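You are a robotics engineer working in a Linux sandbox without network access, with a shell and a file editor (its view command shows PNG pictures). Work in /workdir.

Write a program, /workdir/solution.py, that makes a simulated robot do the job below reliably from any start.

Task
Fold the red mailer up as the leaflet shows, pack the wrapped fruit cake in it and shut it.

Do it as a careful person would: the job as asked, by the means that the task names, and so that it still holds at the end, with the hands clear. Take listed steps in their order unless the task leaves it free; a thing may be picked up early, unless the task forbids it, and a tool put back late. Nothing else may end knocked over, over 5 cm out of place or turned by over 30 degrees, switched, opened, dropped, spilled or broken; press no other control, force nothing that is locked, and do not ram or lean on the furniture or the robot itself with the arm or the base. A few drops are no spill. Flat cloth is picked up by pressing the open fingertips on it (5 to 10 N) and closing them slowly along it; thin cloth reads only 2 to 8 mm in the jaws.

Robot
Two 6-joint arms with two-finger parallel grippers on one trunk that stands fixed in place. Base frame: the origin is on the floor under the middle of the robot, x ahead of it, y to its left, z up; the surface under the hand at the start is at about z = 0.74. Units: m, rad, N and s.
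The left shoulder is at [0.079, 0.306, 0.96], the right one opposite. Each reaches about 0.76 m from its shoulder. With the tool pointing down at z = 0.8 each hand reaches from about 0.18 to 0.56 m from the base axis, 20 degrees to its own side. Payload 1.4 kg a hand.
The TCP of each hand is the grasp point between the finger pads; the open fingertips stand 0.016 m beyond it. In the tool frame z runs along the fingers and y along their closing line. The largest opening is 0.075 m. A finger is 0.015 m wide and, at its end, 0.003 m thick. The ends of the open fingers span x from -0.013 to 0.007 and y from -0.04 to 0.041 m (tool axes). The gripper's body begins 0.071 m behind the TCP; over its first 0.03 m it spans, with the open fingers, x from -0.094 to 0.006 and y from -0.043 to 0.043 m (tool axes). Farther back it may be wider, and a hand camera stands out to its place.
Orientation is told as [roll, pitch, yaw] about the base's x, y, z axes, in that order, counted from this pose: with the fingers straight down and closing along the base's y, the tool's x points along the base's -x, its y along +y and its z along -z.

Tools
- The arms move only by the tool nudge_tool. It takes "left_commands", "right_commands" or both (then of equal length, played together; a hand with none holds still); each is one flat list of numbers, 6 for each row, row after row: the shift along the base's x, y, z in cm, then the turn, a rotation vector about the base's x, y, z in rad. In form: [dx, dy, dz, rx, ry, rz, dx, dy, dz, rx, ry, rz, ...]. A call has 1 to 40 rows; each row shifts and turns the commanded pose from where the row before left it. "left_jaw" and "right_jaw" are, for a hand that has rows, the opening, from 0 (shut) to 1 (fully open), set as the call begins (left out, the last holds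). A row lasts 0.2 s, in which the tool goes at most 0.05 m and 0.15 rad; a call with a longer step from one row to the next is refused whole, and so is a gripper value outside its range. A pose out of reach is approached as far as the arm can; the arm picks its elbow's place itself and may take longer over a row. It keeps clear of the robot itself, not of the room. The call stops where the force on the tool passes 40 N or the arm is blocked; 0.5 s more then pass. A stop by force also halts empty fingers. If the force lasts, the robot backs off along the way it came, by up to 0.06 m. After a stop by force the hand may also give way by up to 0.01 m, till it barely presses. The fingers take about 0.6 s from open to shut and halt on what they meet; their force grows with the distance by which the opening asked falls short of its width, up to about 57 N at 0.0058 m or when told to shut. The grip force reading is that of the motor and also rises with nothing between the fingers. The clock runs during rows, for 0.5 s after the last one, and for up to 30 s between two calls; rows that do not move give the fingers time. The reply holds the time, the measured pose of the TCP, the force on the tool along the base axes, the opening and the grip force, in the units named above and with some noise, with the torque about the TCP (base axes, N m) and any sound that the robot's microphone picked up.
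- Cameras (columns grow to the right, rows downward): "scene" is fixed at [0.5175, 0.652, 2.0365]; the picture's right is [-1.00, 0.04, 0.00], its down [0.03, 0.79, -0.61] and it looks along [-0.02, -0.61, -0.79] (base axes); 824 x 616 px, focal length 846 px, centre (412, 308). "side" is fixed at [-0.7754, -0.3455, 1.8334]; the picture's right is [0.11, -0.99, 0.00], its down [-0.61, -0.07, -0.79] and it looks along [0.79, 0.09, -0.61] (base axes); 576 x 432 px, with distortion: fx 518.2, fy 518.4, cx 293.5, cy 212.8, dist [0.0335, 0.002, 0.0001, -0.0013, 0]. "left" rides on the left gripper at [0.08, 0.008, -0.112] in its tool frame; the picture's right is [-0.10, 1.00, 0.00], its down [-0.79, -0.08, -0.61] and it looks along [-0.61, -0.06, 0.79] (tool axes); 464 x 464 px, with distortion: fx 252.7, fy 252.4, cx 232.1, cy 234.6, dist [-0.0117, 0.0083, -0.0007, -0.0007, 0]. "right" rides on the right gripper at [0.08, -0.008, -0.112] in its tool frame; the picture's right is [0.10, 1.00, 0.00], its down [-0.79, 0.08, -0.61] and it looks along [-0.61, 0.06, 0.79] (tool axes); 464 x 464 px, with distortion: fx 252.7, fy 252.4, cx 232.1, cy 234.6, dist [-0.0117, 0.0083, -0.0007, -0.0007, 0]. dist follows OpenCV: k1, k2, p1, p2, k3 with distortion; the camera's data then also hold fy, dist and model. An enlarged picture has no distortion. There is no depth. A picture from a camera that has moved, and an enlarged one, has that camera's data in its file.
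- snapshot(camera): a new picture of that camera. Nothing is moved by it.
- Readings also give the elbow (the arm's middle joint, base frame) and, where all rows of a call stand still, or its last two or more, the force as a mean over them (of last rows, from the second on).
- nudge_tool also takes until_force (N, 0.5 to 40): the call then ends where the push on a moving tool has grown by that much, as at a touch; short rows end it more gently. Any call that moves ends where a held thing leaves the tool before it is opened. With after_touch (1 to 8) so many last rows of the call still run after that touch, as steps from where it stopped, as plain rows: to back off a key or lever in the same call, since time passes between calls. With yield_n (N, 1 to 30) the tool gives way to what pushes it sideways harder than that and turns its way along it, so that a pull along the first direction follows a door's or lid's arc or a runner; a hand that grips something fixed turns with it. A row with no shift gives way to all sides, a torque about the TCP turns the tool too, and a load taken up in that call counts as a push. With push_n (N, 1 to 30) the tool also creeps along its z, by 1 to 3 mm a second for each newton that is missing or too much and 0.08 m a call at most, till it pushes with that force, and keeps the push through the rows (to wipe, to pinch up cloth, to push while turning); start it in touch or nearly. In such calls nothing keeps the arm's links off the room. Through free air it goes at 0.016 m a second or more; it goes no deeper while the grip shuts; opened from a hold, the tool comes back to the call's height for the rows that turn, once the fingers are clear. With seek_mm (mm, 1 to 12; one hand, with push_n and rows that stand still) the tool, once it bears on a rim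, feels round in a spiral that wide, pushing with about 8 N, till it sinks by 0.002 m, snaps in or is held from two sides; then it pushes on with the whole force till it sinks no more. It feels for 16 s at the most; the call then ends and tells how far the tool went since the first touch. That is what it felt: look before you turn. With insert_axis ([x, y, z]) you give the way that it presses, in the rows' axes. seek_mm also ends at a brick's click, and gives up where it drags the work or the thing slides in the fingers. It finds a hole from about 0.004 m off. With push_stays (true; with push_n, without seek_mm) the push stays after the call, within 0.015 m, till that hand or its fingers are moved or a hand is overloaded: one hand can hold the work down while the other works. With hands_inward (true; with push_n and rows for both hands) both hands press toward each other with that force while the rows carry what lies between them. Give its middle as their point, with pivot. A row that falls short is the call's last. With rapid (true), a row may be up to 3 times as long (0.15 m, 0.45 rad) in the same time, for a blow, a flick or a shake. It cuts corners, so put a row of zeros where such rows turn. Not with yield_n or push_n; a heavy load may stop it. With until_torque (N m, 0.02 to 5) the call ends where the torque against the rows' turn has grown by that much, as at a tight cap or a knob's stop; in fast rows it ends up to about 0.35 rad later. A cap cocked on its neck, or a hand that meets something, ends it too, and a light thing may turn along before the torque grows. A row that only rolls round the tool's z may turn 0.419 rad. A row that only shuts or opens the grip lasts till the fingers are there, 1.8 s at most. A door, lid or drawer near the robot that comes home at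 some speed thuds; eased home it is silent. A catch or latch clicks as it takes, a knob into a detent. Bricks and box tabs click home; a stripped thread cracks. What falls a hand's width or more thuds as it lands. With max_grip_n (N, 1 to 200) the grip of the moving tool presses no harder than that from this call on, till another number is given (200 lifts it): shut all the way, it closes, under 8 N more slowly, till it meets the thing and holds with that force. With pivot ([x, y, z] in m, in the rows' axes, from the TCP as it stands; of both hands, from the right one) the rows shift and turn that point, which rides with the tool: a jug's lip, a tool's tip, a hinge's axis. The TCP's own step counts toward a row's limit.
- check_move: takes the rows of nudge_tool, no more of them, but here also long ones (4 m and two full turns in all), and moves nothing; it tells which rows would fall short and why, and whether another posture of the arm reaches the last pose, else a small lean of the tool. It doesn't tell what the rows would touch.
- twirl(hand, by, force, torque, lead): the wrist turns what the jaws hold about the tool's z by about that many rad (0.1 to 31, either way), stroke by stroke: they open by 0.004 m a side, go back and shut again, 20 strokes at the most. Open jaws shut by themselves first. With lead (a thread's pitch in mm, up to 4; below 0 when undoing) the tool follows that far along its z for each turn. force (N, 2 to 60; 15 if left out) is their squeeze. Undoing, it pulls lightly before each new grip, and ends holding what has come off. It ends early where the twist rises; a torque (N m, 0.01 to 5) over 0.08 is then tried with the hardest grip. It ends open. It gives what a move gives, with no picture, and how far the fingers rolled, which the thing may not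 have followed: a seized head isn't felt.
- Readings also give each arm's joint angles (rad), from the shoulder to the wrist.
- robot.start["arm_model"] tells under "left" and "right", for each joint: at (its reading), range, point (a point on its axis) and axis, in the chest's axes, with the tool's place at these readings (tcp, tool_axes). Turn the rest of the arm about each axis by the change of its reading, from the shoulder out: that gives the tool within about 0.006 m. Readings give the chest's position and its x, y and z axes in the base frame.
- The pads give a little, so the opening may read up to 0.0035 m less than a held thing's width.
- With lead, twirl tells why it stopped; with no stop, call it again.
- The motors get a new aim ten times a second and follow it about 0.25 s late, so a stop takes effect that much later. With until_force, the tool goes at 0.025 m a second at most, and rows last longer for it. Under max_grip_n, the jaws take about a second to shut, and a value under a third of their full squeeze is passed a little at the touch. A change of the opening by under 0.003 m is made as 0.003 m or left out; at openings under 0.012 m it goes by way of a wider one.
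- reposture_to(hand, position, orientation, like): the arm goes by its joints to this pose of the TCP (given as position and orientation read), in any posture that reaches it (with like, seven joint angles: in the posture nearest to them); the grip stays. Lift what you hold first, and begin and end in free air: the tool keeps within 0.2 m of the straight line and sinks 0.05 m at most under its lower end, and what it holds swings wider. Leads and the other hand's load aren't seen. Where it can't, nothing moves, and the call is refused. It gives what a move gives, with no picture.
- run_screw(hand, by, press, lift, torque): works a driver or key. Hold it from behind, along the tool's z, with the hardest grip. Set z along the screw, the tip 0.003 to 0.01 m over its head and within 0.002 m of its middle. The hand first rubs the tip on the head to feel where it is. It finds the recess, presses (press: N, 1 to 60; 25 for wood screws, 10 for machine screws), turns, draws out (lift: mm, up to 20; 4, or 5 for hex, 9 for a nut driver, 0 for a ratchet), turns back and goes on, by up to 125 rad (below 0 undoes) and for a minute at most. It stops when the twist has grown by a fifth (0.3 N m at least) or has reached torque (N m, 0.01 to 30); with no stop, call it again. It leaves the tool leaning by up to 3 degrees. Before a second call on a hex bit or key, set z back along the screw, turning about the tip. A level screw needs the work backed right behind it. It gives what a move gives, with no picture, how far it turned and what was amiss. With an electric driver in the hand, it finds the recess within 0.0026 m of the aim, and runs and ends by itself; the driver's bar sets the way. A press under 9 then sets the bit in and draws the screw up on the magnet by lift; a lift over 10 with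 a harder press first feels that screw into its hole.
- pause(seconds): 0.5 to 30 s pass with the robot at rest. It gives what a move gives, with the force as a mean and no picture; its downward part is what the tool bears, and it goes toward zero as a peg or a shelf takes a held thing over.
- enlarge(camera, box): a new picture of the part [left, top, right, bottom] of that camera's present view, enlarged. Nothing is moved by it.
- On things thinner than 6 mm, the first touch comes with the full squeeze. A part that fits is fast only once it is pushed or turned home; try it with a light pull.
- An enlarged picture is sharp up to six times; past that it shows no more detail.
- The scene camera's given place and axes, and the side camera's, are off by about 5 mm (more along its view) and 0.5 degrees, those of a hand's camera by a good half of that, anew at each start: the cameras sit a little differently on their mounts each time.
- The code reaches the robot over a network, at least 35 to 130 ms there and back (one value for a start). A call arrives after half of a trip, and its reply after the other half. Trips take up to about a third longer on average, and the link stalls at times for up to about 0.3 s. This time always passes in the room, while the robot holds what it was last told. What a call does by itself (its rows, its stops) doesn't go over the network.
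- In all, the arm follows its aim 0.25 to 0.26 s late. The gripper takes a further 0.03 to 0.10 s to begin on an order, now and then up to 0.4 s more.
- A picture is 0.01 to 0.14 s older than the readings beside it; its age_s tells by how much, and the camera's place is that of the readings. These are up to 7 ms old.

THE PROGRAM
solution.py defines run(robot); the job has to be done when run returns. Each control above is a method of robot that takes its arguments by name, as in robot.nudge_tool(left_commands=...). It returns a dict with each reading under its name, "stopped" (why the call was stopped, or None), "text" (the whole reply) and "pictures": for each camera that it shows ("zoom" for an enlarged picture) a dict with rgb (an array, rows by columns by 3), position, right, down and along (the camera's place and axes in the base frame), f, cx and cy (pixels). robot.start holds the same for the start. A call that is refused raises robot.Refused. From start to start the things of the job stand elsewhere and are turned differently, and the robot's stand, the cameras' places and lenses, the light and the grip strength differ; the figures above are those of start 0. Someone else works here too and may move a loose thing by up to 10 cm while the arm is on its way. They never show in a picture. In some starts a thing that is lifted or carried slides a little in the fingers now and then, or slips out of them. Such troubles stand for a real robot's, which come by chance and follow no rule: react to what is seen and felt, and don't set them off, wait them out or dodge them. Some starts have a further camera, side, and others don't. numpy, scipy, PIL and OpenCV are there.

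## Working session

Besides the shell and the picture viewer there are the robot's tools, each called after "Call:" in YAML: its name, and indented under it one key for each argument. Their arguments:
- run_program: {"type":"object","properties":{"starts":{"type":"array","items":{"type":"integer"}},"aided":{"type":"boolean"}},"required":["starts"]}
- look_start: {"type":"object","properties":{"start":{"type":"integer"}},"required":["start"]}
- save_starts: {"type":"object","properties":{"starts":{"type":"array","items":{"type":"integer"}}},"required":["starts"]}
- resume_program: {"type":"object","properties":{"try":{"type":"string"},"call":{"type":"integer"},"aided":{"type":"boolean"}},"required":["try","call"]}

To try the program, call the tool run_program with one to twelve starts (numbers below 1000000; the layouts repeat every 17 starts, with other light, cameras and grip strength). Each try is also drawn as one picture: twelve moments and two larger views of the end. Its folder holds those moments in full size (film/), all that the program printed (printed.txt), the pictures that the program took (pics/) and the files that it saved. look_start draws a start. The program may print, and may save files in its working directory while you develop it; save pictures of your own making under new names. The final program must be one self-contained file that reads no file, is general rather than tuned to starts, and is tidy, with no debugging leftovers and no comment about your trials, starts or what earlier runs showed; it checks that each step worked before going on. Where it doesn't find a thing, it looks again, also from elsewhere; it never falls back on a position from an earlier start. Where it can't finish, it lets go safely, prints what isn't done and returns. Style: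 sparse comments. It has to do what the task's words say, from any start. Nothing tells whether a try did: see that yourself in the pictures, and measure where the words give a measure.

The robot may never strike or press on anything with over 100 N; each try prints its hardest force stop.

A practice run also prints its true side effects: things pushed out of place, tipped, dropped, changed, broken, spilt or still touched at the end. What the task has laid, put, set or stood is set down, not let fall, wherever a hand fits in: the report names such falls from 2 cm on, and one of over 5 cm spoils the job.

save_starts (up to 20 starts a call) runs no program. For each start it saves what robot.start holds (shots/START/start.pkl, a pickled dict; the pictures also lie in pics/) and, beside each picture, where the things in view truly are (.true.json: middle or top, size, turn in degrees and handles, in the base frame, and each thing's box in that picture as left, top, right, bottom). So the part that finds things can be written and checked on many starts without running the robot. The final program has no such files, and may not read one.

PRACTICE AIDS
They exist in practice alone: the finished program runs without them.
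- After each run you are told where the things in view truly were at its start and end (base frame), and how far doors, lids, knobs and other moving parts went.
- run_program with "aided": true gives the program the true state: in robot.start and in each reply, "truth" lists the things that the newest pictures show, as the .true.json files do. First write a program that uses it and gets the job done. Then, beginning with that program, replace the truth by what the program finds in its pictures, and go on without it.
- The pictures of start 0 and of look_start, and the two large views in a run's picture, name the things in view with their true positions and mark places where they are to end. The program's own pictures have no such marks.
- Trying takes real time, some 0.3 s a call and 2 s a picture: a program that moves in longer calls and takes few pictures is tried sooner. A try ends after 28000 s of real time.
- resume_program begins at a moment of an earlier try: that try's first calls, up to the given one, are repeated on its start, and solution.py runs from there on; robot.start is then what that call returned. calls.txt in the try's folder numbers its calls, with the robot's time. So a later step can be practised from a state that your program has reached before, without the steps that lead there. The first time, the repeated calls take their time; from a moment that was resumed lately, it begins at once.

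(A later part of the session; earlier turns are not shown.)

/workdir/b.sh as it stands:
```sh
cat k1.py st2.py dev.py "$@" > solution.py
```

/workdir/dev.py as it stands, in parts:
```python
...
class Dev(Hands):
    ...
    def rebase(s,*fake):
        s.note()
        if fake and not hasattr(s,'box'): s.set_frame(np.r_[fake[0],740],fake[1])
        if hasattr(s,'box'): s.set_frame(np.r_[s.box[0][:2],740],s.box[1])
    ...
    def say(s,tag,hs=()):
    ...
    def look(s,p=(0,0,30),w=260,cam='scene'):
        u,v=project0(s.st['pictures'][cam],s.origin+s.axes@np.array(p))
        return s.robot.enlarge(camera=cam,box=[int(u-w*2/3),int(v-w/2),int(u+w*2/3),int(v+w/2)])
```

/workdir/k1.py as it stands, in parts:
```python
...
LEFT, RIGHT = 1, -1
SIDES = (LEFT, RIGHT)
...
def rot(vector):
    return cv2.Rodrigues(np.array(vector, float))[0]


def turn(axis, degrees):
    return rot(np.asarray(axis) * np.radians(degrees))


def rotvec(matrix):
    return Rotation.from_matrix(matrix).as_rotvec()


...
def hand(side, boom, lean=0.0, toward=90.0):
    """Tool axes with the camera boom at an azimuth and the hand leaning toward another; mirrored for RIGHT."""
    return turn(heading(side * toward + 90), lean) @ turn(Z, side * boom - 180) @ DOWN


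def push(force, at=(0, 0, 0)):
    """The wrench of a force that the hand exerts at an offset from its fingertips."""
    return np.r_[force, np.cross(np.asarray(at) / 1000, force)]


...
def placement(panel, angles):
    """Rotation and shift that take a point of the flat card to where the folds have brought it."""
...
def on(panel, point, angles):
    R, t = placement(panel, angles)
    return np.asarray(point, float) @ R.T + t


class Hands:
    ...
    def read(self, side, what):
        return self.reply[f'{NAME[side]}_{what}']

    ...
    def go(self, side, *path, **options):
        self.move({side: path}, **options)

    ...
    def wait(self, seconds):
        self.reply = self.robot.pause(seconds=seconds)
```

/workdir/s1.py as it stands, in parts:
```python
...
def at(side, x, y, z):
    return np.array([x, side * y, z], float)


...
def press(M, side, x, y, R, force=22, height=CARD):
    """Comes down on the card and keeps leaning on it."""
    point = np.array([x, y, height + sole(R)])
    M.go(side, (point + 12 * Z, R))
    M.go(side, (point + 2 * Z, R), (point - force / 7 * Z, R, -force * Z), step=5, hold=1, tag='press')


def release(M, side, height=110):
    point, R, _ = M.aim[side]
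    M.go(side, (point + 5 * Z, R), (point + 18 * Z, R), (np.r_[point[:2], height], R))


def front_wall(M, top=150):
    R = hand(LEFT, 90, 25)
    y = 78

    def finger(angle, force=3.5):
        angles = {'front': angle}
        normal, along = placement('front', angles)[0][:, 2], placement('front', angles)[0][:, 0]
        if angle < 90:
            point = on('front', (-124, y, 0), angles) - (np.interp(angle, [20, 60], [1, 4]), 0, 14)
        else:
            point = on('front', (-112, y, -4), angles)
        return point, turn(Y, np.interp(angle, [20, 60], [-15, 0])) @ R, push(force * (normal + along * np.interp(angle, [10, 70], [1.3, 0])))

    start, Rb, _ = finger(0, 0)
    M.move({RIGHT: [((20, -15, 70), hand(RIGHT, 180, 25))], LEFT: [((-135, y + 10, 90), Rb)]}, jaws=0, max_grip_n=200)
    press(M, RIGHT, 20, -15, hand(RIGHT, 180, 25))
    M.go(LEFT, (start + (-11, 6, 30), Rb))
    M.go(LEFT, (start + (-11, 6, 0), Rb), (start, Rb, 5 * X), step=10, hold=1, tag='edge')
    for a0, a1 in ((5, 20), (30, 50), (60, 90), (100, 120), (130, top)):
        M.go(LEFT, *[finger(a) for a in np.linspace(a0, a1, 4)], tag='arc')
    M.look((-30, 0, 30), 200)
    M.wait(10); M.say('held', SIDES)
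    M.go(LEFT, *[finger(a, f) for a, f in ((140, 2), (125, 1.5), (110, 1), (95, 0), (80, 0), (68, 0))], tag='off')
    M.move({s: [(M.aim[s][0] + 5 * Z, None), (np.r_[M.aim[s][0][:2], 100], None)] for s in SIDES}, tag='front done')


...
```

Call:
run_program:
  starts: [2]
  aided: true

```text
start 2: the program ran to its end; ended at 65 s after 29 calls; force stops 0; side effects: none; picture: runs/035_start2/film.png
truly, at the start (base frame, m): red mailer middle [0.37, -0.065, 0.741], turned -117.0 degrees; wrapped fruit cake middle [0.632, 0.167, 0.759], turned 20.0 degrees; red mailer inside top [0.374, -0.066, 0.743], turned -117.0 degrees; red mailer left front ear middle [0.35, 0.095, 0.741], turned to -0.0 degrees (shut 90.0, open 0.0); red mailer right outer wall middle [0.306, -0.189, 0.741], turned to 0.0 degrees (shut 90.0, open 0.0); red mailer right front ear middle [0.228, -0.14, 0.741], turned to -0.0 degrees (shut 90.0, open 0.0); red mailer right wall top middle [0.29, -0.22, 0.741], turned to 0.0 degrees (shut 90.0, open 0.0); red mailer front wall middle [0.288, -0.022, 0.741], turned to 0.0 degrees (shut 90.0, open 0.0); red mailer right inner wall middle [0.275, -0.25, 0.741], turned to 0.0 degrees (shut 90.0, open 0.0); red mailer right back ear middle [0.391, -0.224, 0.741], turned to 0.0 degrees (shut 90.0, open 0.0); red mailer left outer wall middle [0.435, 0.06, 0.741], turned to 0.0 degrees (shut 90.0, open 0.0); red mailer left wall top middle [0.451, 0.091, 0.741], turned to 0.0 degrees (shut 90.0, open 0.0); red mailer back wall middle [0.453, -0.107, 0.741], turned to -0.0 degrees (shut 90.0, open 0.0); red mailer left inner wall middle [0.466, 0.121, 0.741], turned to 0.0 degrees (shut 90.0, open 0.0); red mailer right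 lid wing middle [0.48, -0.256, 0.741], turned to 0.0 degrees (shut 90.0, open 0.0); red mailer lid middle [0.534, -0.149, 0.741], turned to -0.0 degrees (shut 90.0, open 0.0)
truly, at the end (base frame, m): red mailer middle [0.388, 0.076, 0.742], turned -93.0 degrees; wrapped fruit cake middle [0.613, 0.366, 0.759], turned 0.0 degrees; red mailer inside top [0.392, 0.076, 0.743], turned -93.0 degrees; red mailer left front ear middle [0.303, 0.213, 0.742], turned to 0.1 degrees (shut 90.0, open 0.0); red mailer back wall middle [0.481, 0.072, 0.742], turned to 0.0 degrees (shut 90.0, open 0.0); red mailer front wall middle [0.296, 0.081, 0.742], turned to 0.0 degrees (shut 90.0, open 0.0); red mailer left outer wall middle [0.395, 0.216, 0.742], turned to 0.1 degrees (shut 90.0, open 0.0); red mailer right outer wall middle [0.381, -0.064, 0.742], turned to 0.1 degrees (shut 90.0, open 0.0); red mailer left wall top middle [0.397, 0.251, 0.742], turned to 0.1 degrees (shut 90.0, open 0.0); red mailer right back ear middle [0.473, -0.061, 0.742], turned to 0.0 degrees (shut 90.0, open 0.0); red mailer right wall top middle [0.38, -0.098, 0.742], turned to 0.2 degrees (shut 90.0, open 0.0); red mailer right front ear middle [0.29, -0.052, 0.742], turned to 0.0 degrees (shut 90.0, open 0.0); red mailer left inner wall middle [0.399, 0.285, 0.742], turned to 0.0 degrees (shut 90.0, open 0.0); red mailer lid middle [0.573, 0.067, 0.742], turned to -0.0 degrees (shut 90.0, open 0.0); red mailer left back ear middle [0.487, 0.204, 0.742], turned to 0.1 degrees (shut 90.0, open 0.0); red mailer right inner wall middle [0.378, -0.133, 0.742], turned to -0.0 degrees (shut 90.0, open 0.0)
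truly, parts that move: red mailer left front ear turns from 90 (shut) to 0 (open) degrees: -0 at the start, -0 to 0.1 on the way, 0.1 at the end; red mailer right outer wall turns from 90 (shut) to 0 (open) degrees: 0 at the start, 0 to 0.1 on the way, 0.1 at the end; red mailer right front ear turns from 90 (shut) to 0 (open) degrees: -0 at the start, -0 to -0 on the way, 0 at the end; red mailer right wall top turns from 90 (shut) to 0 (open) degrees: 0 at the start, 0 to 0.2 on the way, 0.2 at the end; red mailer front wall turns from 90 (shut) to 0 (open) degrees: 0 at the start, 0 to 13.3 on the way, 0 at the end; red mailer right inner wall turns from 90 (shut) to 0 (open) degrees: 0 at the start, 0 to 0 on the way, -0 at the end; red mailer right back ear turns from 90 (shut) to 0 (open) degrees: 0 at the start, 0 to 0 on the way, 0 at the end; red mailer left outer wall turns from 90 (shut) to 0 (open) degrees: 0 at the start, 0 to 0.1 on the way, 0.1 at the end
carry l[249 411 42] e[-1 1 3] F[-2 -1 -2] w55.2/6 box[0 -15 1] -27/0
(array([618., 366., 789.]), 1.0, 0)
down l[243 410 12] e[-7 0 -2] F[-1 0 -1] w55.0/6
(array([613., 366., 759.]), 0.0, 0)
dragged l[-92 222 0] e[4 0 -2] F[4 -2 9] w0.0/43 r[9 10 1] e[-2 -2 -1] F[-1 -3 5] w0.0/43 box[-42 121 1] 20/0
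up l[-96 220 61] e[0 -1 1] F[2 0 -1] w0.0/43 r[10 11 58] e[-1 -1 -2] F[-1 -2 -1] w0.0/42 box[-42 121 2] 20/0
dragged l[-13 112 1] e[3 0 -1] F[3 -2 8] w0.0/43 r[9 -122 0] e[-2 -2 -2] F[-2 -3 5] w0.0/43 box[-2 14 1] 5/0
up l[-18 112 60] e[-2 -1 0] F[-1 0 -1] w0.0/43 r[11 -121 59] e[-1 -1 -1] F[0 0 -1] w0.0/43 box[-3 14 1] 5/0
[387.  76. 740.]
press r[17 -22 -5] e[-3 -7 -6] F[-1 -3 25] w0.0/43 box[0 0 1] 0/0
edge l[-126 82 -14] e[-1 4 0] F[-5 1 5] w0.0/43
arc l[-124 82 5] e[-2 4 -2] F[-3 -1 -5] w0.0/43 box[1 0 1] 0/0 fr=13
arc l[-91 77 37] e[15 -1 3] F[-1 0 0] w0.0/43 box[1 0 1] -1/0 fr=0
arc l[-54 78 54] e[13 0 2] F[-1 -1 0] w0.0/43
arc l[-30 79 49] e[11 1 1] F[0 0 -1] w0.0/43
arc l[-17 81 31] e[4 3 -1] F[-1 0 1] w0.0/43
held l[-16 81 31] e[4 3 0] F[-1 0 0] w0.0/43 r[18 -20 -4] e[-2 -5 -5] F[0 -3 25] w0.0/43
off l[-90 79 44] e[0 1 0] F[0 0 -1] w0.0/43
front done l[-91 78 99] e[-1 0 -1] F[0 0 -1] w0.0/43 r[19 -15 98] e[-1 0 -2] F[0 0 -1] w0.0/43 box[1 0 2] -1/0
```

```bash
cd /workdir && python3 - <<'EOF'
s=open('s1.py').read()
s=s.replace("""(np.interp(angle, [20, 60], [1, 4]), 0, 14)""","""(np.interp(angle, [30, 70], [-1, 4]), 0, np.interp(angle, [30, 70], [20, 14]))""")
s=s.replace("""turn(Y, np.interp(angle, [20, 60], [-15, 0])) @ R, push(force * (normal + along * np.interp(angle, [10, 70], [1.3, 0])))""","""turn(Y, np.interp(angle, [30, 70], [-20, 0])) @ R, push(force * (normal + along * np.interp(angle, [15, 70], [1.8, 0])))""")
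s=s.replace("def finger(angle, force=3.5)","def finger(angle, force=4.2)").replace("(start, Rb, 5 * X)","(start, Rb, 7 * X)").replace("((5, 20), (30, 50), (60, 90)","((3, 12), (15, 25), (30, 40), (45, 60), (70, 90)")
s=s.replace("(-11, 6, 30)","(-14, 6, 40)").replace("(-11, 6, 0)","(-12, 6, 0)").replace("(-135, y + 10, 90)","(-130, y + 10, 90)")
open('s1.py','w').write(s)
EOF
cat > x2.py <<'EOF'


def run(robot):
    M = Dev(robot, (370, -50), 0)
    M.rebase((385, 81), 0)
    front_wall(M)
EOF
sh b.sh s1.py x2.py && python3 fake.py 2 | tail -1;  cut -c1-10 runs/035_start2/calls.txt | tr '\n' ';'
```

```text
front done l[-90 78 100] e[0 0 0] F[0 0 1] w65.0/0 r[20 -15 100] e[0 0 0] F[0 0 -1] w65.0/0
1 1.8 s nu;2 5.2 s nu;3 9.0 s nu;4 12.2 s n;5 13.8 s n;6 15.7 s n;7 16.9 s n;8 20.1 s n;9 21.5 s n;10 24.5 s ;11 26.1 s ;12 27.3 s ;13 28.8 s ;14 31.8 s ;15 33.4 s ;16 36.0 s ;17 37.0 s ;18 39.4 s ;19 40.5 s ;20 42.5 s ;21 43.9 s ;22 45.4 s ;23 46.8 s ;24 48.3 s ;25 49.7 s ;26 49.8 s ;27 60.4 s ;28 62.4 s ;29 64.7 s ;
```

Call:
resume_program:
  try: "035_start2"
  call: 15
  aided: true

```text
start 2: the program ran to its end; ended at 67 s after 16 calls; force stops 0; side effects: none; picture: runs/036_start2/film.png
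truly, at the start (base frame, m): red mailer middle [0.37, -0.065, 0.741], turned -117.0 degrees; wrapped fruit cake middle [0.632, 0.167, 0.759], turned 20.0 degrees; red mailer inside top [0.374, -0.066, 0.743], turned -117.0 degrees; red mailer left front ear middle [0.35, 0.095, 0.741], turned to -0.0 degrees (shut 90.0, open 0.0); red mailer right outer wall middle [0.306, -0.189, 0.741], turned to 0.0 degrees (shut 90.0, open 0.0); red mailer right front ear middle [0.228, -0.14, 0.741], turned to -0.0 degrees (shut 90.0, open 0.0); red mailer right wall top middle [0.29, -0.22, 0.741], turned to 0.0 degrees (shut 90.0, open 0.0); red mailer front wall middle [0.288, -0.022, 0.741], turned to 0.0 degrees (shut 90.0, open 0.0); red mailer right inner wall middle [0.275, -0.25, 0.741], turned to 0.0 degrees (shut 90.0, open 0.0); red mailer right back ear middle [0.391, -0.224, 0.741], turned to 0.0 degrees (shut 90.0, open 0.0); red mailer left outer wall middle [0.435, 0.06, 0.741], turned to 0.0 degrees (shut 90.0, open 0.0); red mailer left wall top middle [0.451, 0.091, 0.741], turned to 0.0 degrees (shut 90.0, open 0.0); red mailer back wall middle [0.453, -0.107, 0.741], turned to -0.0 degrees (shut 90.0, open 0.0); red mailer left inner wall middle [0.466, 0.121, 0.741], turned to 0.0 degrees (shut 90.0, open 0.0); red mailer right lid wing middle [0.48, -0.256, 0.741], turned to 0.0 degrees (shut 90.0, open 0.0); red mailer lid middle [0.534, -0.149, 0.741], turned to -0.0 degrees (shut 90.0, open 0.0)
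truly, at the end (base frame, m): red mailer middle [0.39, 0.077, 0.741], turned -94.0 degrees; wrapped fruit cake middle [0.613, 0.366, 0.759], turned 0.0 degrees; red mailer inside top [0.394, 0.077, 0.743], turned -94.0 degrees; red mailer left front ear middle [0.331, 0.213, 0.771], turned to -1.0 degrees (shut 90.0, open 0.0); red mailer front wall middle [0.324, 0.081, 0.772], turned to 81.3 degrees (shut 90.0, open 0.0); red mailer back wall middle [0.483, 0.071, 0.742], turned to 0.0 degrees (shut 90.0, open 0.0); red mailer left outer wall middle [0.398, 0.217, 0.742], turned to 0.0 degrees (shut 90.0, open 0.0); red mailer right front ear middle [0.315, -0.051, 0.771], turned to -1.0 degrees (shut 90.0, open 0.0); red mailer right outer wall middle [0.381, -0.063, 0.742], turned to 0.1 degrees (shut 90.0, open 0.0); red mailer right back ear middle [0.473, -0.061, 0.742], turned to 0.0 degrees (shut 90.0, open 0.0); red mailer left wall top middle [0.4, 0.252, 0.742], turned to 0.1 degrees (shut 90.0, open 0.0); red mailer right wall top middle [0.379, -0.097, 0.742], turned to 0.2 degrees (shut 90.0, open 0.0); red mailer left inner wall middle [0.403, 0.286, 0.742], turned to 0.0 degrees (shut 90.0, open 0.0); red mailer lid middle [0.574, 0.066, 0.742], turned to -0.0 degrees (shut 90.0, open 0.0); red mailer left back ear middle [0.489, 0.204, 0.742], turned to 0.1 degrees (shut 90.0, open 0.0); red mailer right inner wall middle [0.377, -0.132, 0.742], turned to -0.0 degrees (shut 90.0, open 0.0)
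truly, parts that move: red mailer left front ear turns from 90 (shut) to 0 (open) degrees: -0 at the start, -5.2 to 0.1 on the way, -1 at the end; red mailer right outer wall turns from 90 (shut) to 0 (open) degrees: 0 at the start, 0 to 0.2 on the way, 0.1 at the end; red mailer right front ear turns from 90 (shut) to 0 (open) degrees: -0 at the start, -5.2 to -0 on the way, -1 at the end; red mailer right wall top turns from 90 (shut) to 0 (open) degrees: 0 at the start, 0 to 0.2 on the way, 0.2 at the end; red mailer front wall turns from 90 (shut) to 0 (open) degrees: 0 at the start, 0 to 137.3 on the way, 81.3 at the end; red mailer right inner wall turns from 90 (shut) to 0 (open) degrees: 0 at the start, 0 to 0 on the way, -0 at the end; red mailer right back ear turns from 90 (shut) to 0 (open) degrees: 0 at the start, 0 to 0 on the way, 0 at the end; red mailer left outer wall turns from 90 (shut) to 0 (open) degrees: 0 at the start, 0 to 0.1 on the way, 0 at the end
press r[19 -21 -4] e[-1 -6 -5] F[-1 -2 25] w0.0/43 box[0 0 1] 0/0
edge l[-123 84 -20] e[0 6 0] F[-8 1 0] w0.0/44 box[1 0 1] 0/0
arc l[-118 86 -8] e[4 8 -1] F[-5 0 -4] w0.0/43 box[2 0 1] -1/0 fr=11
arc l[-113 86 6] e[5 8 -1] F[-3 1 -6] w0.0/43 box[3 0 1] -1/0 fr=24
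arc l[-109 85 21] e[2 7 -1] F[-3 1 -4] w0.0/43 fr=37
arc l[-99 84 39] e[-3 6 -1] F[-4 2 -1] w0.0/43 fr=53
arc l[-75 84 51] e[-8 6 -1] F[-5 1 2] w0.0/43 box[3 1 1] -1/0 fr=78
arc l[-44 82 48] e[-3 4 0] F[-4 1 1] w0.0/43 fr=110
arc l[-27 82 32] e[-6 4 1] F[-6 1 8] w0.0/43 Lfe=-4 Rfe=-4 fr=137
held l[-27 82 32] e[-6 4 1] F[-3 0 7] w0.0/43 r[21 -21 -3] e[1 -6 -5] F[0 -3 24] w0.0/43 box[3 1 1] -2/0
off l[-89 79 45] e[1 1 0] F[1 0 0] w0.0/43 Lfe=-1 Rfe=-1 fr=81
front done l[-90 78 100] e[0 0 0] F[0 0 -1] w0.0/43 r[20 -15 99] e[0 0 -1] F[-2 -2 0] w0.0/43
```

```bash
cd /workdir
cat > s2.py <<'EOF'


def take_front(M, side, y):
    """Grips the standing front wall by its faces."""
    angle = M.ang['front']
    R = turn(Y, angle - 90) @ hand(side, 90)
    grip, above = (on('front', (-61.5 - r, side * y, 1.5), M.ang) for r in (24, 85))
    M.go(side, (above, R), jaws=32)
    M.go(side, (grip, R), hold=1)
    M.grip(side, 0, 35)
    M.say('gripped', [side])
    return grip, R


def tilted(side, point, R, angle):
    """The pose that tips the card up about the far end of the side panel on this side."""
    pivot, roll = at(side, 0, 238, 0), turn(X, -side * angle)
    return pivot + roll @ (point - pivot), roll @ R


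def back_wall(M, top=141):
    low, high = hand(LEFT, 180, 62, 98), hand(LEFT, 150, 40, 90)

    def finger(angle, force=1.3):
        angles = {'back': angle, 'lid': 7 * force}
        x, f = np.interp(angle, [115, 135], [260, 215]), np.interp(angle, [90, 130], [0, 1])
        point = on('lid', (x, 72, np.interp(angle, [20, 90, 130], [-15, -8, -5])), angles)
        return point, rot(f * rotvec(high @ low.T)) @ low, force * placement('lid', angles)[0][:, 2]

    M.go(LEFT, ((100, 150, 110), hand(LEFT, 150, 30)), ((260, 135, 70), low), ((260, 135, 20), low), jaws=0)
    grip, R = take_front(M, RIGHT, 45)
    M.go(RIGHT, tilted(RIGHT, grip, R, 10), hold=2, tag='tilt')
    M.go(LEFT, ((260, 72, 18), low), step=25, tag='under')
    M.look((150, 50, 30), 300)
    M.go(RIGHT, (grip, R), step=10, tag='lowered')
    R = turn(Y, 4) @ hand(RIGHT, 90)
    M.go(RIGHT, ((-64, -45, 14), R), jaws=62)
    M.go(RIGHT, ((-64, -45, 7), R), ((-64, -45, 2), R, push(-22 * Z, 32 * X)), step=5, hold=1, tag='pinned')
    for a0, a1 in ((8, 40), (50, 95)):
        M.go(LEFT, *[finger(a) for a in np.linspace(a0, a1, 6)], tag='arc')
    M.go(LEFT, *[finger(a, f) for a, f in ((85, 1), (70, 0.5), (55, 0), (42, 0))], tag='back')
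    release(M, RIGHT)
    R = hand(RIGHT, 170, 8)
    M.go(RIGHT, ((0, -205, 100), R), jaws=0, max_grip_n=200)
    press(M, RIGHT, 0, -205, R)
    for a0, a1 in ((50, 100), (110, top)):
        M.go(LEFT, *[finger(a, np.interp(a, [45, 100], [0, 1.3])) for a in np.linspace(a0, a1, 6)], tag='arc')
    M.look((-30, 0, 30), 260)
    M.wait(10); M.say('held', SIDES)
    M.go(LEFT, *[finger(a, np.interp(a, [85, 140], [0, 1.3])) for a in (135, 125, 115, 100, 85, 70)], tag='off')
    M.go(LEFT, (M.aim[LEFT][0] + (0, 110, 20), hand(LEFT, 150, 30)))
    release(M, RIGHT)
    M.say('back done')
EOF
cat > x2.py <<'EOF'


def run(robot):
    M = Dev(robot, (370, -50), 0)
    M.rebase((385, 81), 0); M.ang.setdefault('front', 81)
    M.go(LEFT, ((-60, 200, 150), hand(LEFT, 150, 20)))
    back_wall(M)
EOF
sh b.sh s1.py s2.py x2.py && python3 fake.py 2 | tail -4; tail -1 runs/036_start2/calls.txt
```

```text
TROUBLE None the left hand cannot reach [180. 142.  90.] l[-60 200 150] e[0 0 0] F[0 0 1] w75.0/0 fr=81
31 67.3 s nudge_toolTraceback (most recent call last):
  File "/workdir/fake.py", line 27, in <module>
    runpy.run_path('/workdir/solution.py')['run'](Fake(int(sys.argv[1]) if sys.argv[1:] else 2))
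    ~~~~~~~~~~~~~~~~~~~~~~~~~~~~~~~~~~~~~~~~~~~~~^^^^^^^^^^^^^^^^^^^^^^^^^^^^^^^^^^^^^^^^^^^^^^^
  File "/workdir/solution.py", line 421, in run
    back_wall(M)
    ~~~~~~~~~^^^
  File "/workdir/solution.py", line 391, in back_wall
    M.go(LEFT, ((100, 150, 110), hand(LEFT, 150, 30)), ((260, 135, 70), low), ((260, 135, 20), low), jaws=0)
    ~~~~^^^^^^^^^^^^^^^^^^^^^^^^^^^^^^^^^^^^^^^^^^^^^^^^^^^^^^^^^^^^^^^^^^^^^^^^^^^^^^^^^^^^^^^^^^^^^^^^^^^^
  File "/workdir/solution.py", line 235, in go
    self.move({side: path}, **options)
    ~~~~~~~~~^^^^^^^^^^^^^^^^^^^^^^^^^
  File "/workdir/solution.py", line 276, in move
    try: Hands.move(s,paths,**k)
         ~~~~~~~~~~^^^^^^^^^^^^^
  File "/workdir/solution.py", line 220, in move
    plans = {s: self.rows(s, path, step) for s, path in paths.items()}
                ~~~~~~~~~^^^^^^^^^^^^^^^
  File "/workdir/solution.py", line 210, in rows
    new = self.command(side, p0 + f * (p - p0), rot(f * spin) @ R0, w0 + f * (w - w0))
  File "/workdir/solution.py", line 198, in command
    raise Trouble(f'the {NAME[side]} hand cannot reach {np.round(point)}')
<run_path>.Trouble: the left hand cannot reach [180. 142.  90.]
```

```bash
cd /workdir && ls && cat k1.py
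```

```text
b.sh
cal2.pkl
calfit.py
dev.py
fake.py
fing.py
k1.py
lay.py
lib0.py
lib1.py
mom.py
mont.py
old
pics
reach.py
rect0.py
runs
s1.py
s2.py
shots
solution.py
st2.py
start0
stiff.py
stiff2.py
top.py
v
vis0.py
x1.py
x2.py
"""Folds the red mailer, packs the fruit cake and shuts the lid.

Hand poses are those of the fingertips, in mm and degrees, in the mailer's frame:
origin on the table under the middle of its floor, x toward the lid, y to the left.
"""
import cv2
import numpy as np
from scipy.spatial.transform import Rotation

LEFT, RIGHT = 1, -1
SIDES = (LEFT, RIGHT)
NAME = {LEFT: 'left', RIGHT: 'right'}
JOINTS = [0, 1, 3, 4, 5, 6]
STIFFNESS = np.array([250, 300, 350, 22, 14, 10.0])
STRETCHED = np.array([0, 0, np.pi / 2, 0, np.pi / 2, 0])
DOWN = np.diag([-1.0, 1, -1])
X, Y, Z = np.eye(3)
TIP = 16.0
JAWS = 75.0


class Trouble(Exception):
    pass


def rot(vector):
    return cv2.Rodrigues(np.array(vector, float))[0]


def turn(axis, degrees):
    return rot(np.asarray(axis) * np.radians(degrees))


def rotvec(matrix):
    return Rotation.from_matrix(matrix).as_rotvec()


def heading(degrees):
    return turn(Z, degrees)[:, 0]


def hand(side, boom, lean=0.0, toward=90.0):
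    """Tool axes with the camera boom at an azimuth and the hand leaning toward another; mirrored for RIGHT."""
    return turn(heading(side * toward + 90), lean) @ turn(Z, side * boom - 180) @ DOWN


def push(force, at=(0, 0, 0)):
    """The wrench of a force that the hand exerts at an offset from its fingertips."""
    return np.r_[force, np.cross(np.asarray(at) / 1000, force)]


class Arm:
    """Kinematics in the base frame (mm), with the joint offsets that the calibration finds."""

    def __init__(self, start, side):
        model, chest = start['arm_model'][NAME[side]], np.array(start['chest position'])
        axes = np.array(model['axis'])[JOINTS]
        self.zero = np.array(model['at'])[JOINTS]
        self.limits = np.array(model['range'])[JOINTS]
        self.points = (np.array(model['point'])[JOINTS] + chest) * 1000
        self.axes = axes / np.linalg.norm(axes, axis=1)[:, None]
        self.tcp = (np.array(model['tcp']) + chest) * 1000
        self.tool = Rotation.from_matrix(np.array(model['tool_axes']).T).as_matrix()
        self.tcp, self.tool, self.points, self.axes = self.chain(STRETCHED)
        self.zero = STRETCHED
        self.offsets = np.zeros(6)
        self.mount = np.zeros(6)

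    def chain(self, q):
        R, t, points, axes = np.eye(3), np.zeros(3), [], []
        for point, axis, angle in zip(self.points, self.axes, q - self.zero):
            point, axis = R @ point + t, R @ axis
            points.append(point)
            axes.append(axis)
            step = rot(axis * angle)
            R, t = step @ R, step @ (t - point) + point
        return R @ self.tcp + t, R @ self.tool, np.array(points), np.array(axes)

    def give(self, q, tip, wrench):
        """How far the soft joints yield while the fingertips exert a wrench."""
        _, _, points, axes = self.chain(q)
        return (np.cross(axes, (tip - points) / 1000) @ wrench[:3] + axes @ wrench[3:]) / STIFFNESS

    def solve(self, tip, R):
        """Joint angles that put the fingertips there, or None."""
        P, sign = self.points, np.sign(self.axes.sum(1))
        knuckle = np.array([P[4, 0], P[0, 1], P[5, 2]])
        whole = R @ self.tool.T
        wrist = tip - R[:, 2] * TIP - whole @ (self.tcp - knuckle) - P[0]
        swing = np.arctan2(wrist[1], wrist[0])
        pitch, yaw, roll = Rotation.from_matrix(rot(-swing * Z) @ whole).as_euler('YZX')
        upper, fore, last = (complex(v[2], v[0]) for v in (P[2] - P[1], P[3] - P[2], knuckle - P[3]))
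        span = complex(wrist[2] + P[0, 2] - P[1, 2], np.hypot(*wrist[:2]) + P[0, 0] - P[1, 0]) - last * np.exp(1j * pitch)
        cosine = (abs(span) ** 2 - abs(upper) ** 2 - abs(fore) ** 2) / (2 * abs(upper) * abs(fore))
        if abs(cosine) > 0.985:
            return None
        elbow = np.arccos(cosine) - np.angle(fore / upper)
        shoulder = np.angle(span / (upper + fore * np.exp(1j * elbow)))
        q = sign * [swing, shoulder, elbow, (pitch - shoulder - elbow + np.pi) % (2 * np.pi) - np.pi, yaw, roll] + STRETCHED
        return q if self.margin(q - self.offsets) > 0 else None

    def margin(self, q):
        return min((q - self.limits[:, 0]).min(), (self.limits[:, 1] - q).min())


def mirrored(points):
    return [(x, -y) for x, y in points]


def symmetric(points):
    return points + mirrored(points)[::-1]


def blank():
    """The panels of the die-cut card: parent, a point of the crease, the crease's axis, outline."""
    panels = {
        'floor': (None, (0, 0), Z, symmetric([(-61.5, 108.2), (61.5, 108.2)])),
        'front': ('floor', (-61.5, 0), Y, symmetric([(-114, 3), (-118, 9), (-124, 10.6), (-124, 105), (-61.5, 105)])),
        'back': ('floor', (61.5, 0), -Y, symmetric([(61.5, 105), (124.6, 105)])),
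        'lid': ('back', (124.6, 0), -Y, symmetric([(124.6, 96.6), (243.6, 96.6)])),
        'flap': ('lid', (243.6, 0), -Y, symmetric([(243.6, 91.6), (277, 91.6), (286, 90), (293, 85), (297.5, 78), (299, 70)])),
    }
    ear = [(64.3, 105), (64.3, 157), (68, 161), (106.5, 161), (120.3, 136), (122, 105)]
    inner = [(58.7, 178), (55.8, 237.5), (44, 237.5), (42, 240.5), (22, 240.5), (20, 237.5)]
    wing = [(127, 96.6), (128, 104), (133, 115), (143, 126), (158, 138), (177, 149.7), (218, 149.7), (236.5, 96.6)]
    for s in SIDES:
        for name, parent, crease, outline in (
                ('front ear', 'front', 105, [(-x, y) for x, y in ear]),
                ('back ear', 'back', 105, ear),
                ('outer', 'floor', 108.2, [(-62.7, 108.2), (-62.7, 171.3), (62.7, 171.3), (62.7, 108.2)]),
                ('rim', ('outer', s), 171.3, [(-58.7, 171.3), (-58.7, 178), (58.7, 178), (58.7, 171.3)]),
                ('inner', ('rim', s), 178, inner + [(-x, y) for x, y in inner[::-1]]),
                ('wing', 'lid', 96.6, wing)):
            panels[name, s] = (parent, (0, s * crease), s * X, outline if s > 0 else mirrored(outline))
    return panels


PANELS = blank()
CARD = 3.0


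def placement(panel, angles):
    """Rotation and shift that take a point of the flat card to where the folds have brought it."""
    parent, crease, axis, _ = PANELS[panel]
    if parent is None:
        return np.eye(3), np.zeros(3)
    R, t = placement(parent, angles)
    fold, crease = turn(axis, angles.get(panel, 0)), np.r_[crease, CARD / 2]
    return R @ fold, R @ (crease - fold @ crease) + t


def on(panel, point, angles):
    R, t = placement(panel, angles)
    return np.asarray(point, float) @ R.T + t


class Hands:
    """Moves both hands along paths given in the mailer's frame."""

    def __init__(self, robot, start):
        self.robot, self.reply = robot, robot.start
        self.arms = {s: Arm(start, s) for s in SIDES}
        self.origin, self.axes = np.array([0, 0, 740.0]), np.eye(3)
        self.sync()

    def read(self, side, what):
        return self.reply[f'{NAME[side]}_{what}']

    def joints(self, side):
        return np.array(self.read(side, 'joint angles'))[JOINTS]

    def opening(self, side):
        return self.read(side, 'opening') * 1000

    def tip(self, side):
        arm = self.arms[side]
        tcp, R = arm.chain(self.joints(side) + arm.offsets)[:2]
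        return self.axes.T @ (tcp + TIP * R[:, 2] - self.origin), self.axes.T @ R

    def sync(self):
        self.sent = {s: (np.array(self.read(s, 'position')) * 1000,
                         Rotation.from_euler('xyz', self.read(s, 'orientation')).as_matrix() @ DOWN) for s in SIDES}
        self.aim = {s: (*self.tip(s), np.zeros(6)) for s in SIDES}

    def set_frame(self, origin, yaw):
        axes = turn(Z, yaw)
        change, shift = axes.T @ self.axes, axes.T @ (self.origin - origin)
        self.aim = {s: (change @ p + shift, change @ R, np.r_[change @ w[:3], change @ w[3:]])
                    for s, (p, R, w) in self.aim.items()}
        self.origin, self.axes = np.array(origin, float), axes

    def solve(self, side, point, R):
        return self.arms[side].solve(self.origin + self.axes @ point, self.axes @ R)

    def command(self, side, point, R, wrench):
        arm, q = self.arms[side], self.solve(side, point, R)
        if q is None:
            raise Trouble(f'the {NAME[side]} hand cannot reach {np.round(point)}')
        wrench = np.r_[self.axes @ wrench[:3], self.axes @ wrench[3:]]
        return arm.chain(q - arm.offsets + arm.give(q, self.origin + self.axes @ point, wrench))[:2]

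    def rows(self, side, path, step):
        rows, sent, (p0, R0, w0) = [], self.sent[side], self.aim[side]
        for p, R, *wrench in path:
            p, R = p0 if p is None else np.array(p, float), R0 if R is None else R
            w, spin = np.r_[wrench[0], 0, 0, 0][:6] if wrench else np.zeros(6), rotvec(R @ R0.T)
            count = int(max(np.linalg.norm(p - p0) / step, np.linalg.norm(spin) / min(0.13, step / 120),
                            np.linalg.norm((w - w0)[:3]) / 5)) + 1
            for f in np.arange(1, count + 1) / count:
                new = self.command(side, p0 + f * (p - p0), rot(f * spin) @ R0, w0 + f * (w - w0))
                row = np.r_[(new[0] - sent[0]) / 10, rotvec(new[1] @ sent[1].T)]
                parts = int(max(np.linalg.norm(row[:3]) / 4.9, np.linalg.norm(row[3:]) / 0.148)) + 1
                rows += [(row / parts).tolist()] * parts
                sent = new
            p0, R0, w0 = p, R, w
        return rows, sent, (p0, R0, w0)

    def move(self, paths, step=40, hold=0, jaws=None, **options):
        """Runs a path of (point, axes[, wrench]) for one hand or both; None keeps the point or axes."""
        plans = {s: self.rows(s, path, step) for s, path in paths.items()}
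        count = max(len(plan[0]) for plan in plans.values()) + hold
        for s, (_, sent, aim) in plans.items():
            self.sent[s], self.aim[s] = sent, aim
            if jaws is not None:
                options[f'{NAME[s]}_jaw'] = float(np.clip(jaws / JAWS, 0, 1))
        for first in range(0, count, 40):
            for s, (rows, _, _) in plans.items():
                options[f'{NAME[s]}_commands'] = sum((rows + [[0.0] * 6] * count)[first:min(count, first + 40)], [])
            self.reply = self.robot.nudge_tool(**options)
            if self.reply['stopped'] or 'out of reach' in self.reply['text']:
                self.sync()
                raise Trouble(self.reply['stopped'] or 'an arm fell short of its aim')

    def go(self, side, *path, **options):
        self.move({side: path}, **options)

    def grip(self, side, opening, force=200, hold=4):
        self.go(side, self.aim[side], jaws=opening, hold=hold, max_grip_n=force)

    def wait(self, seconds):
        self.reply = self.robot.pause(seconds=seconds)
```

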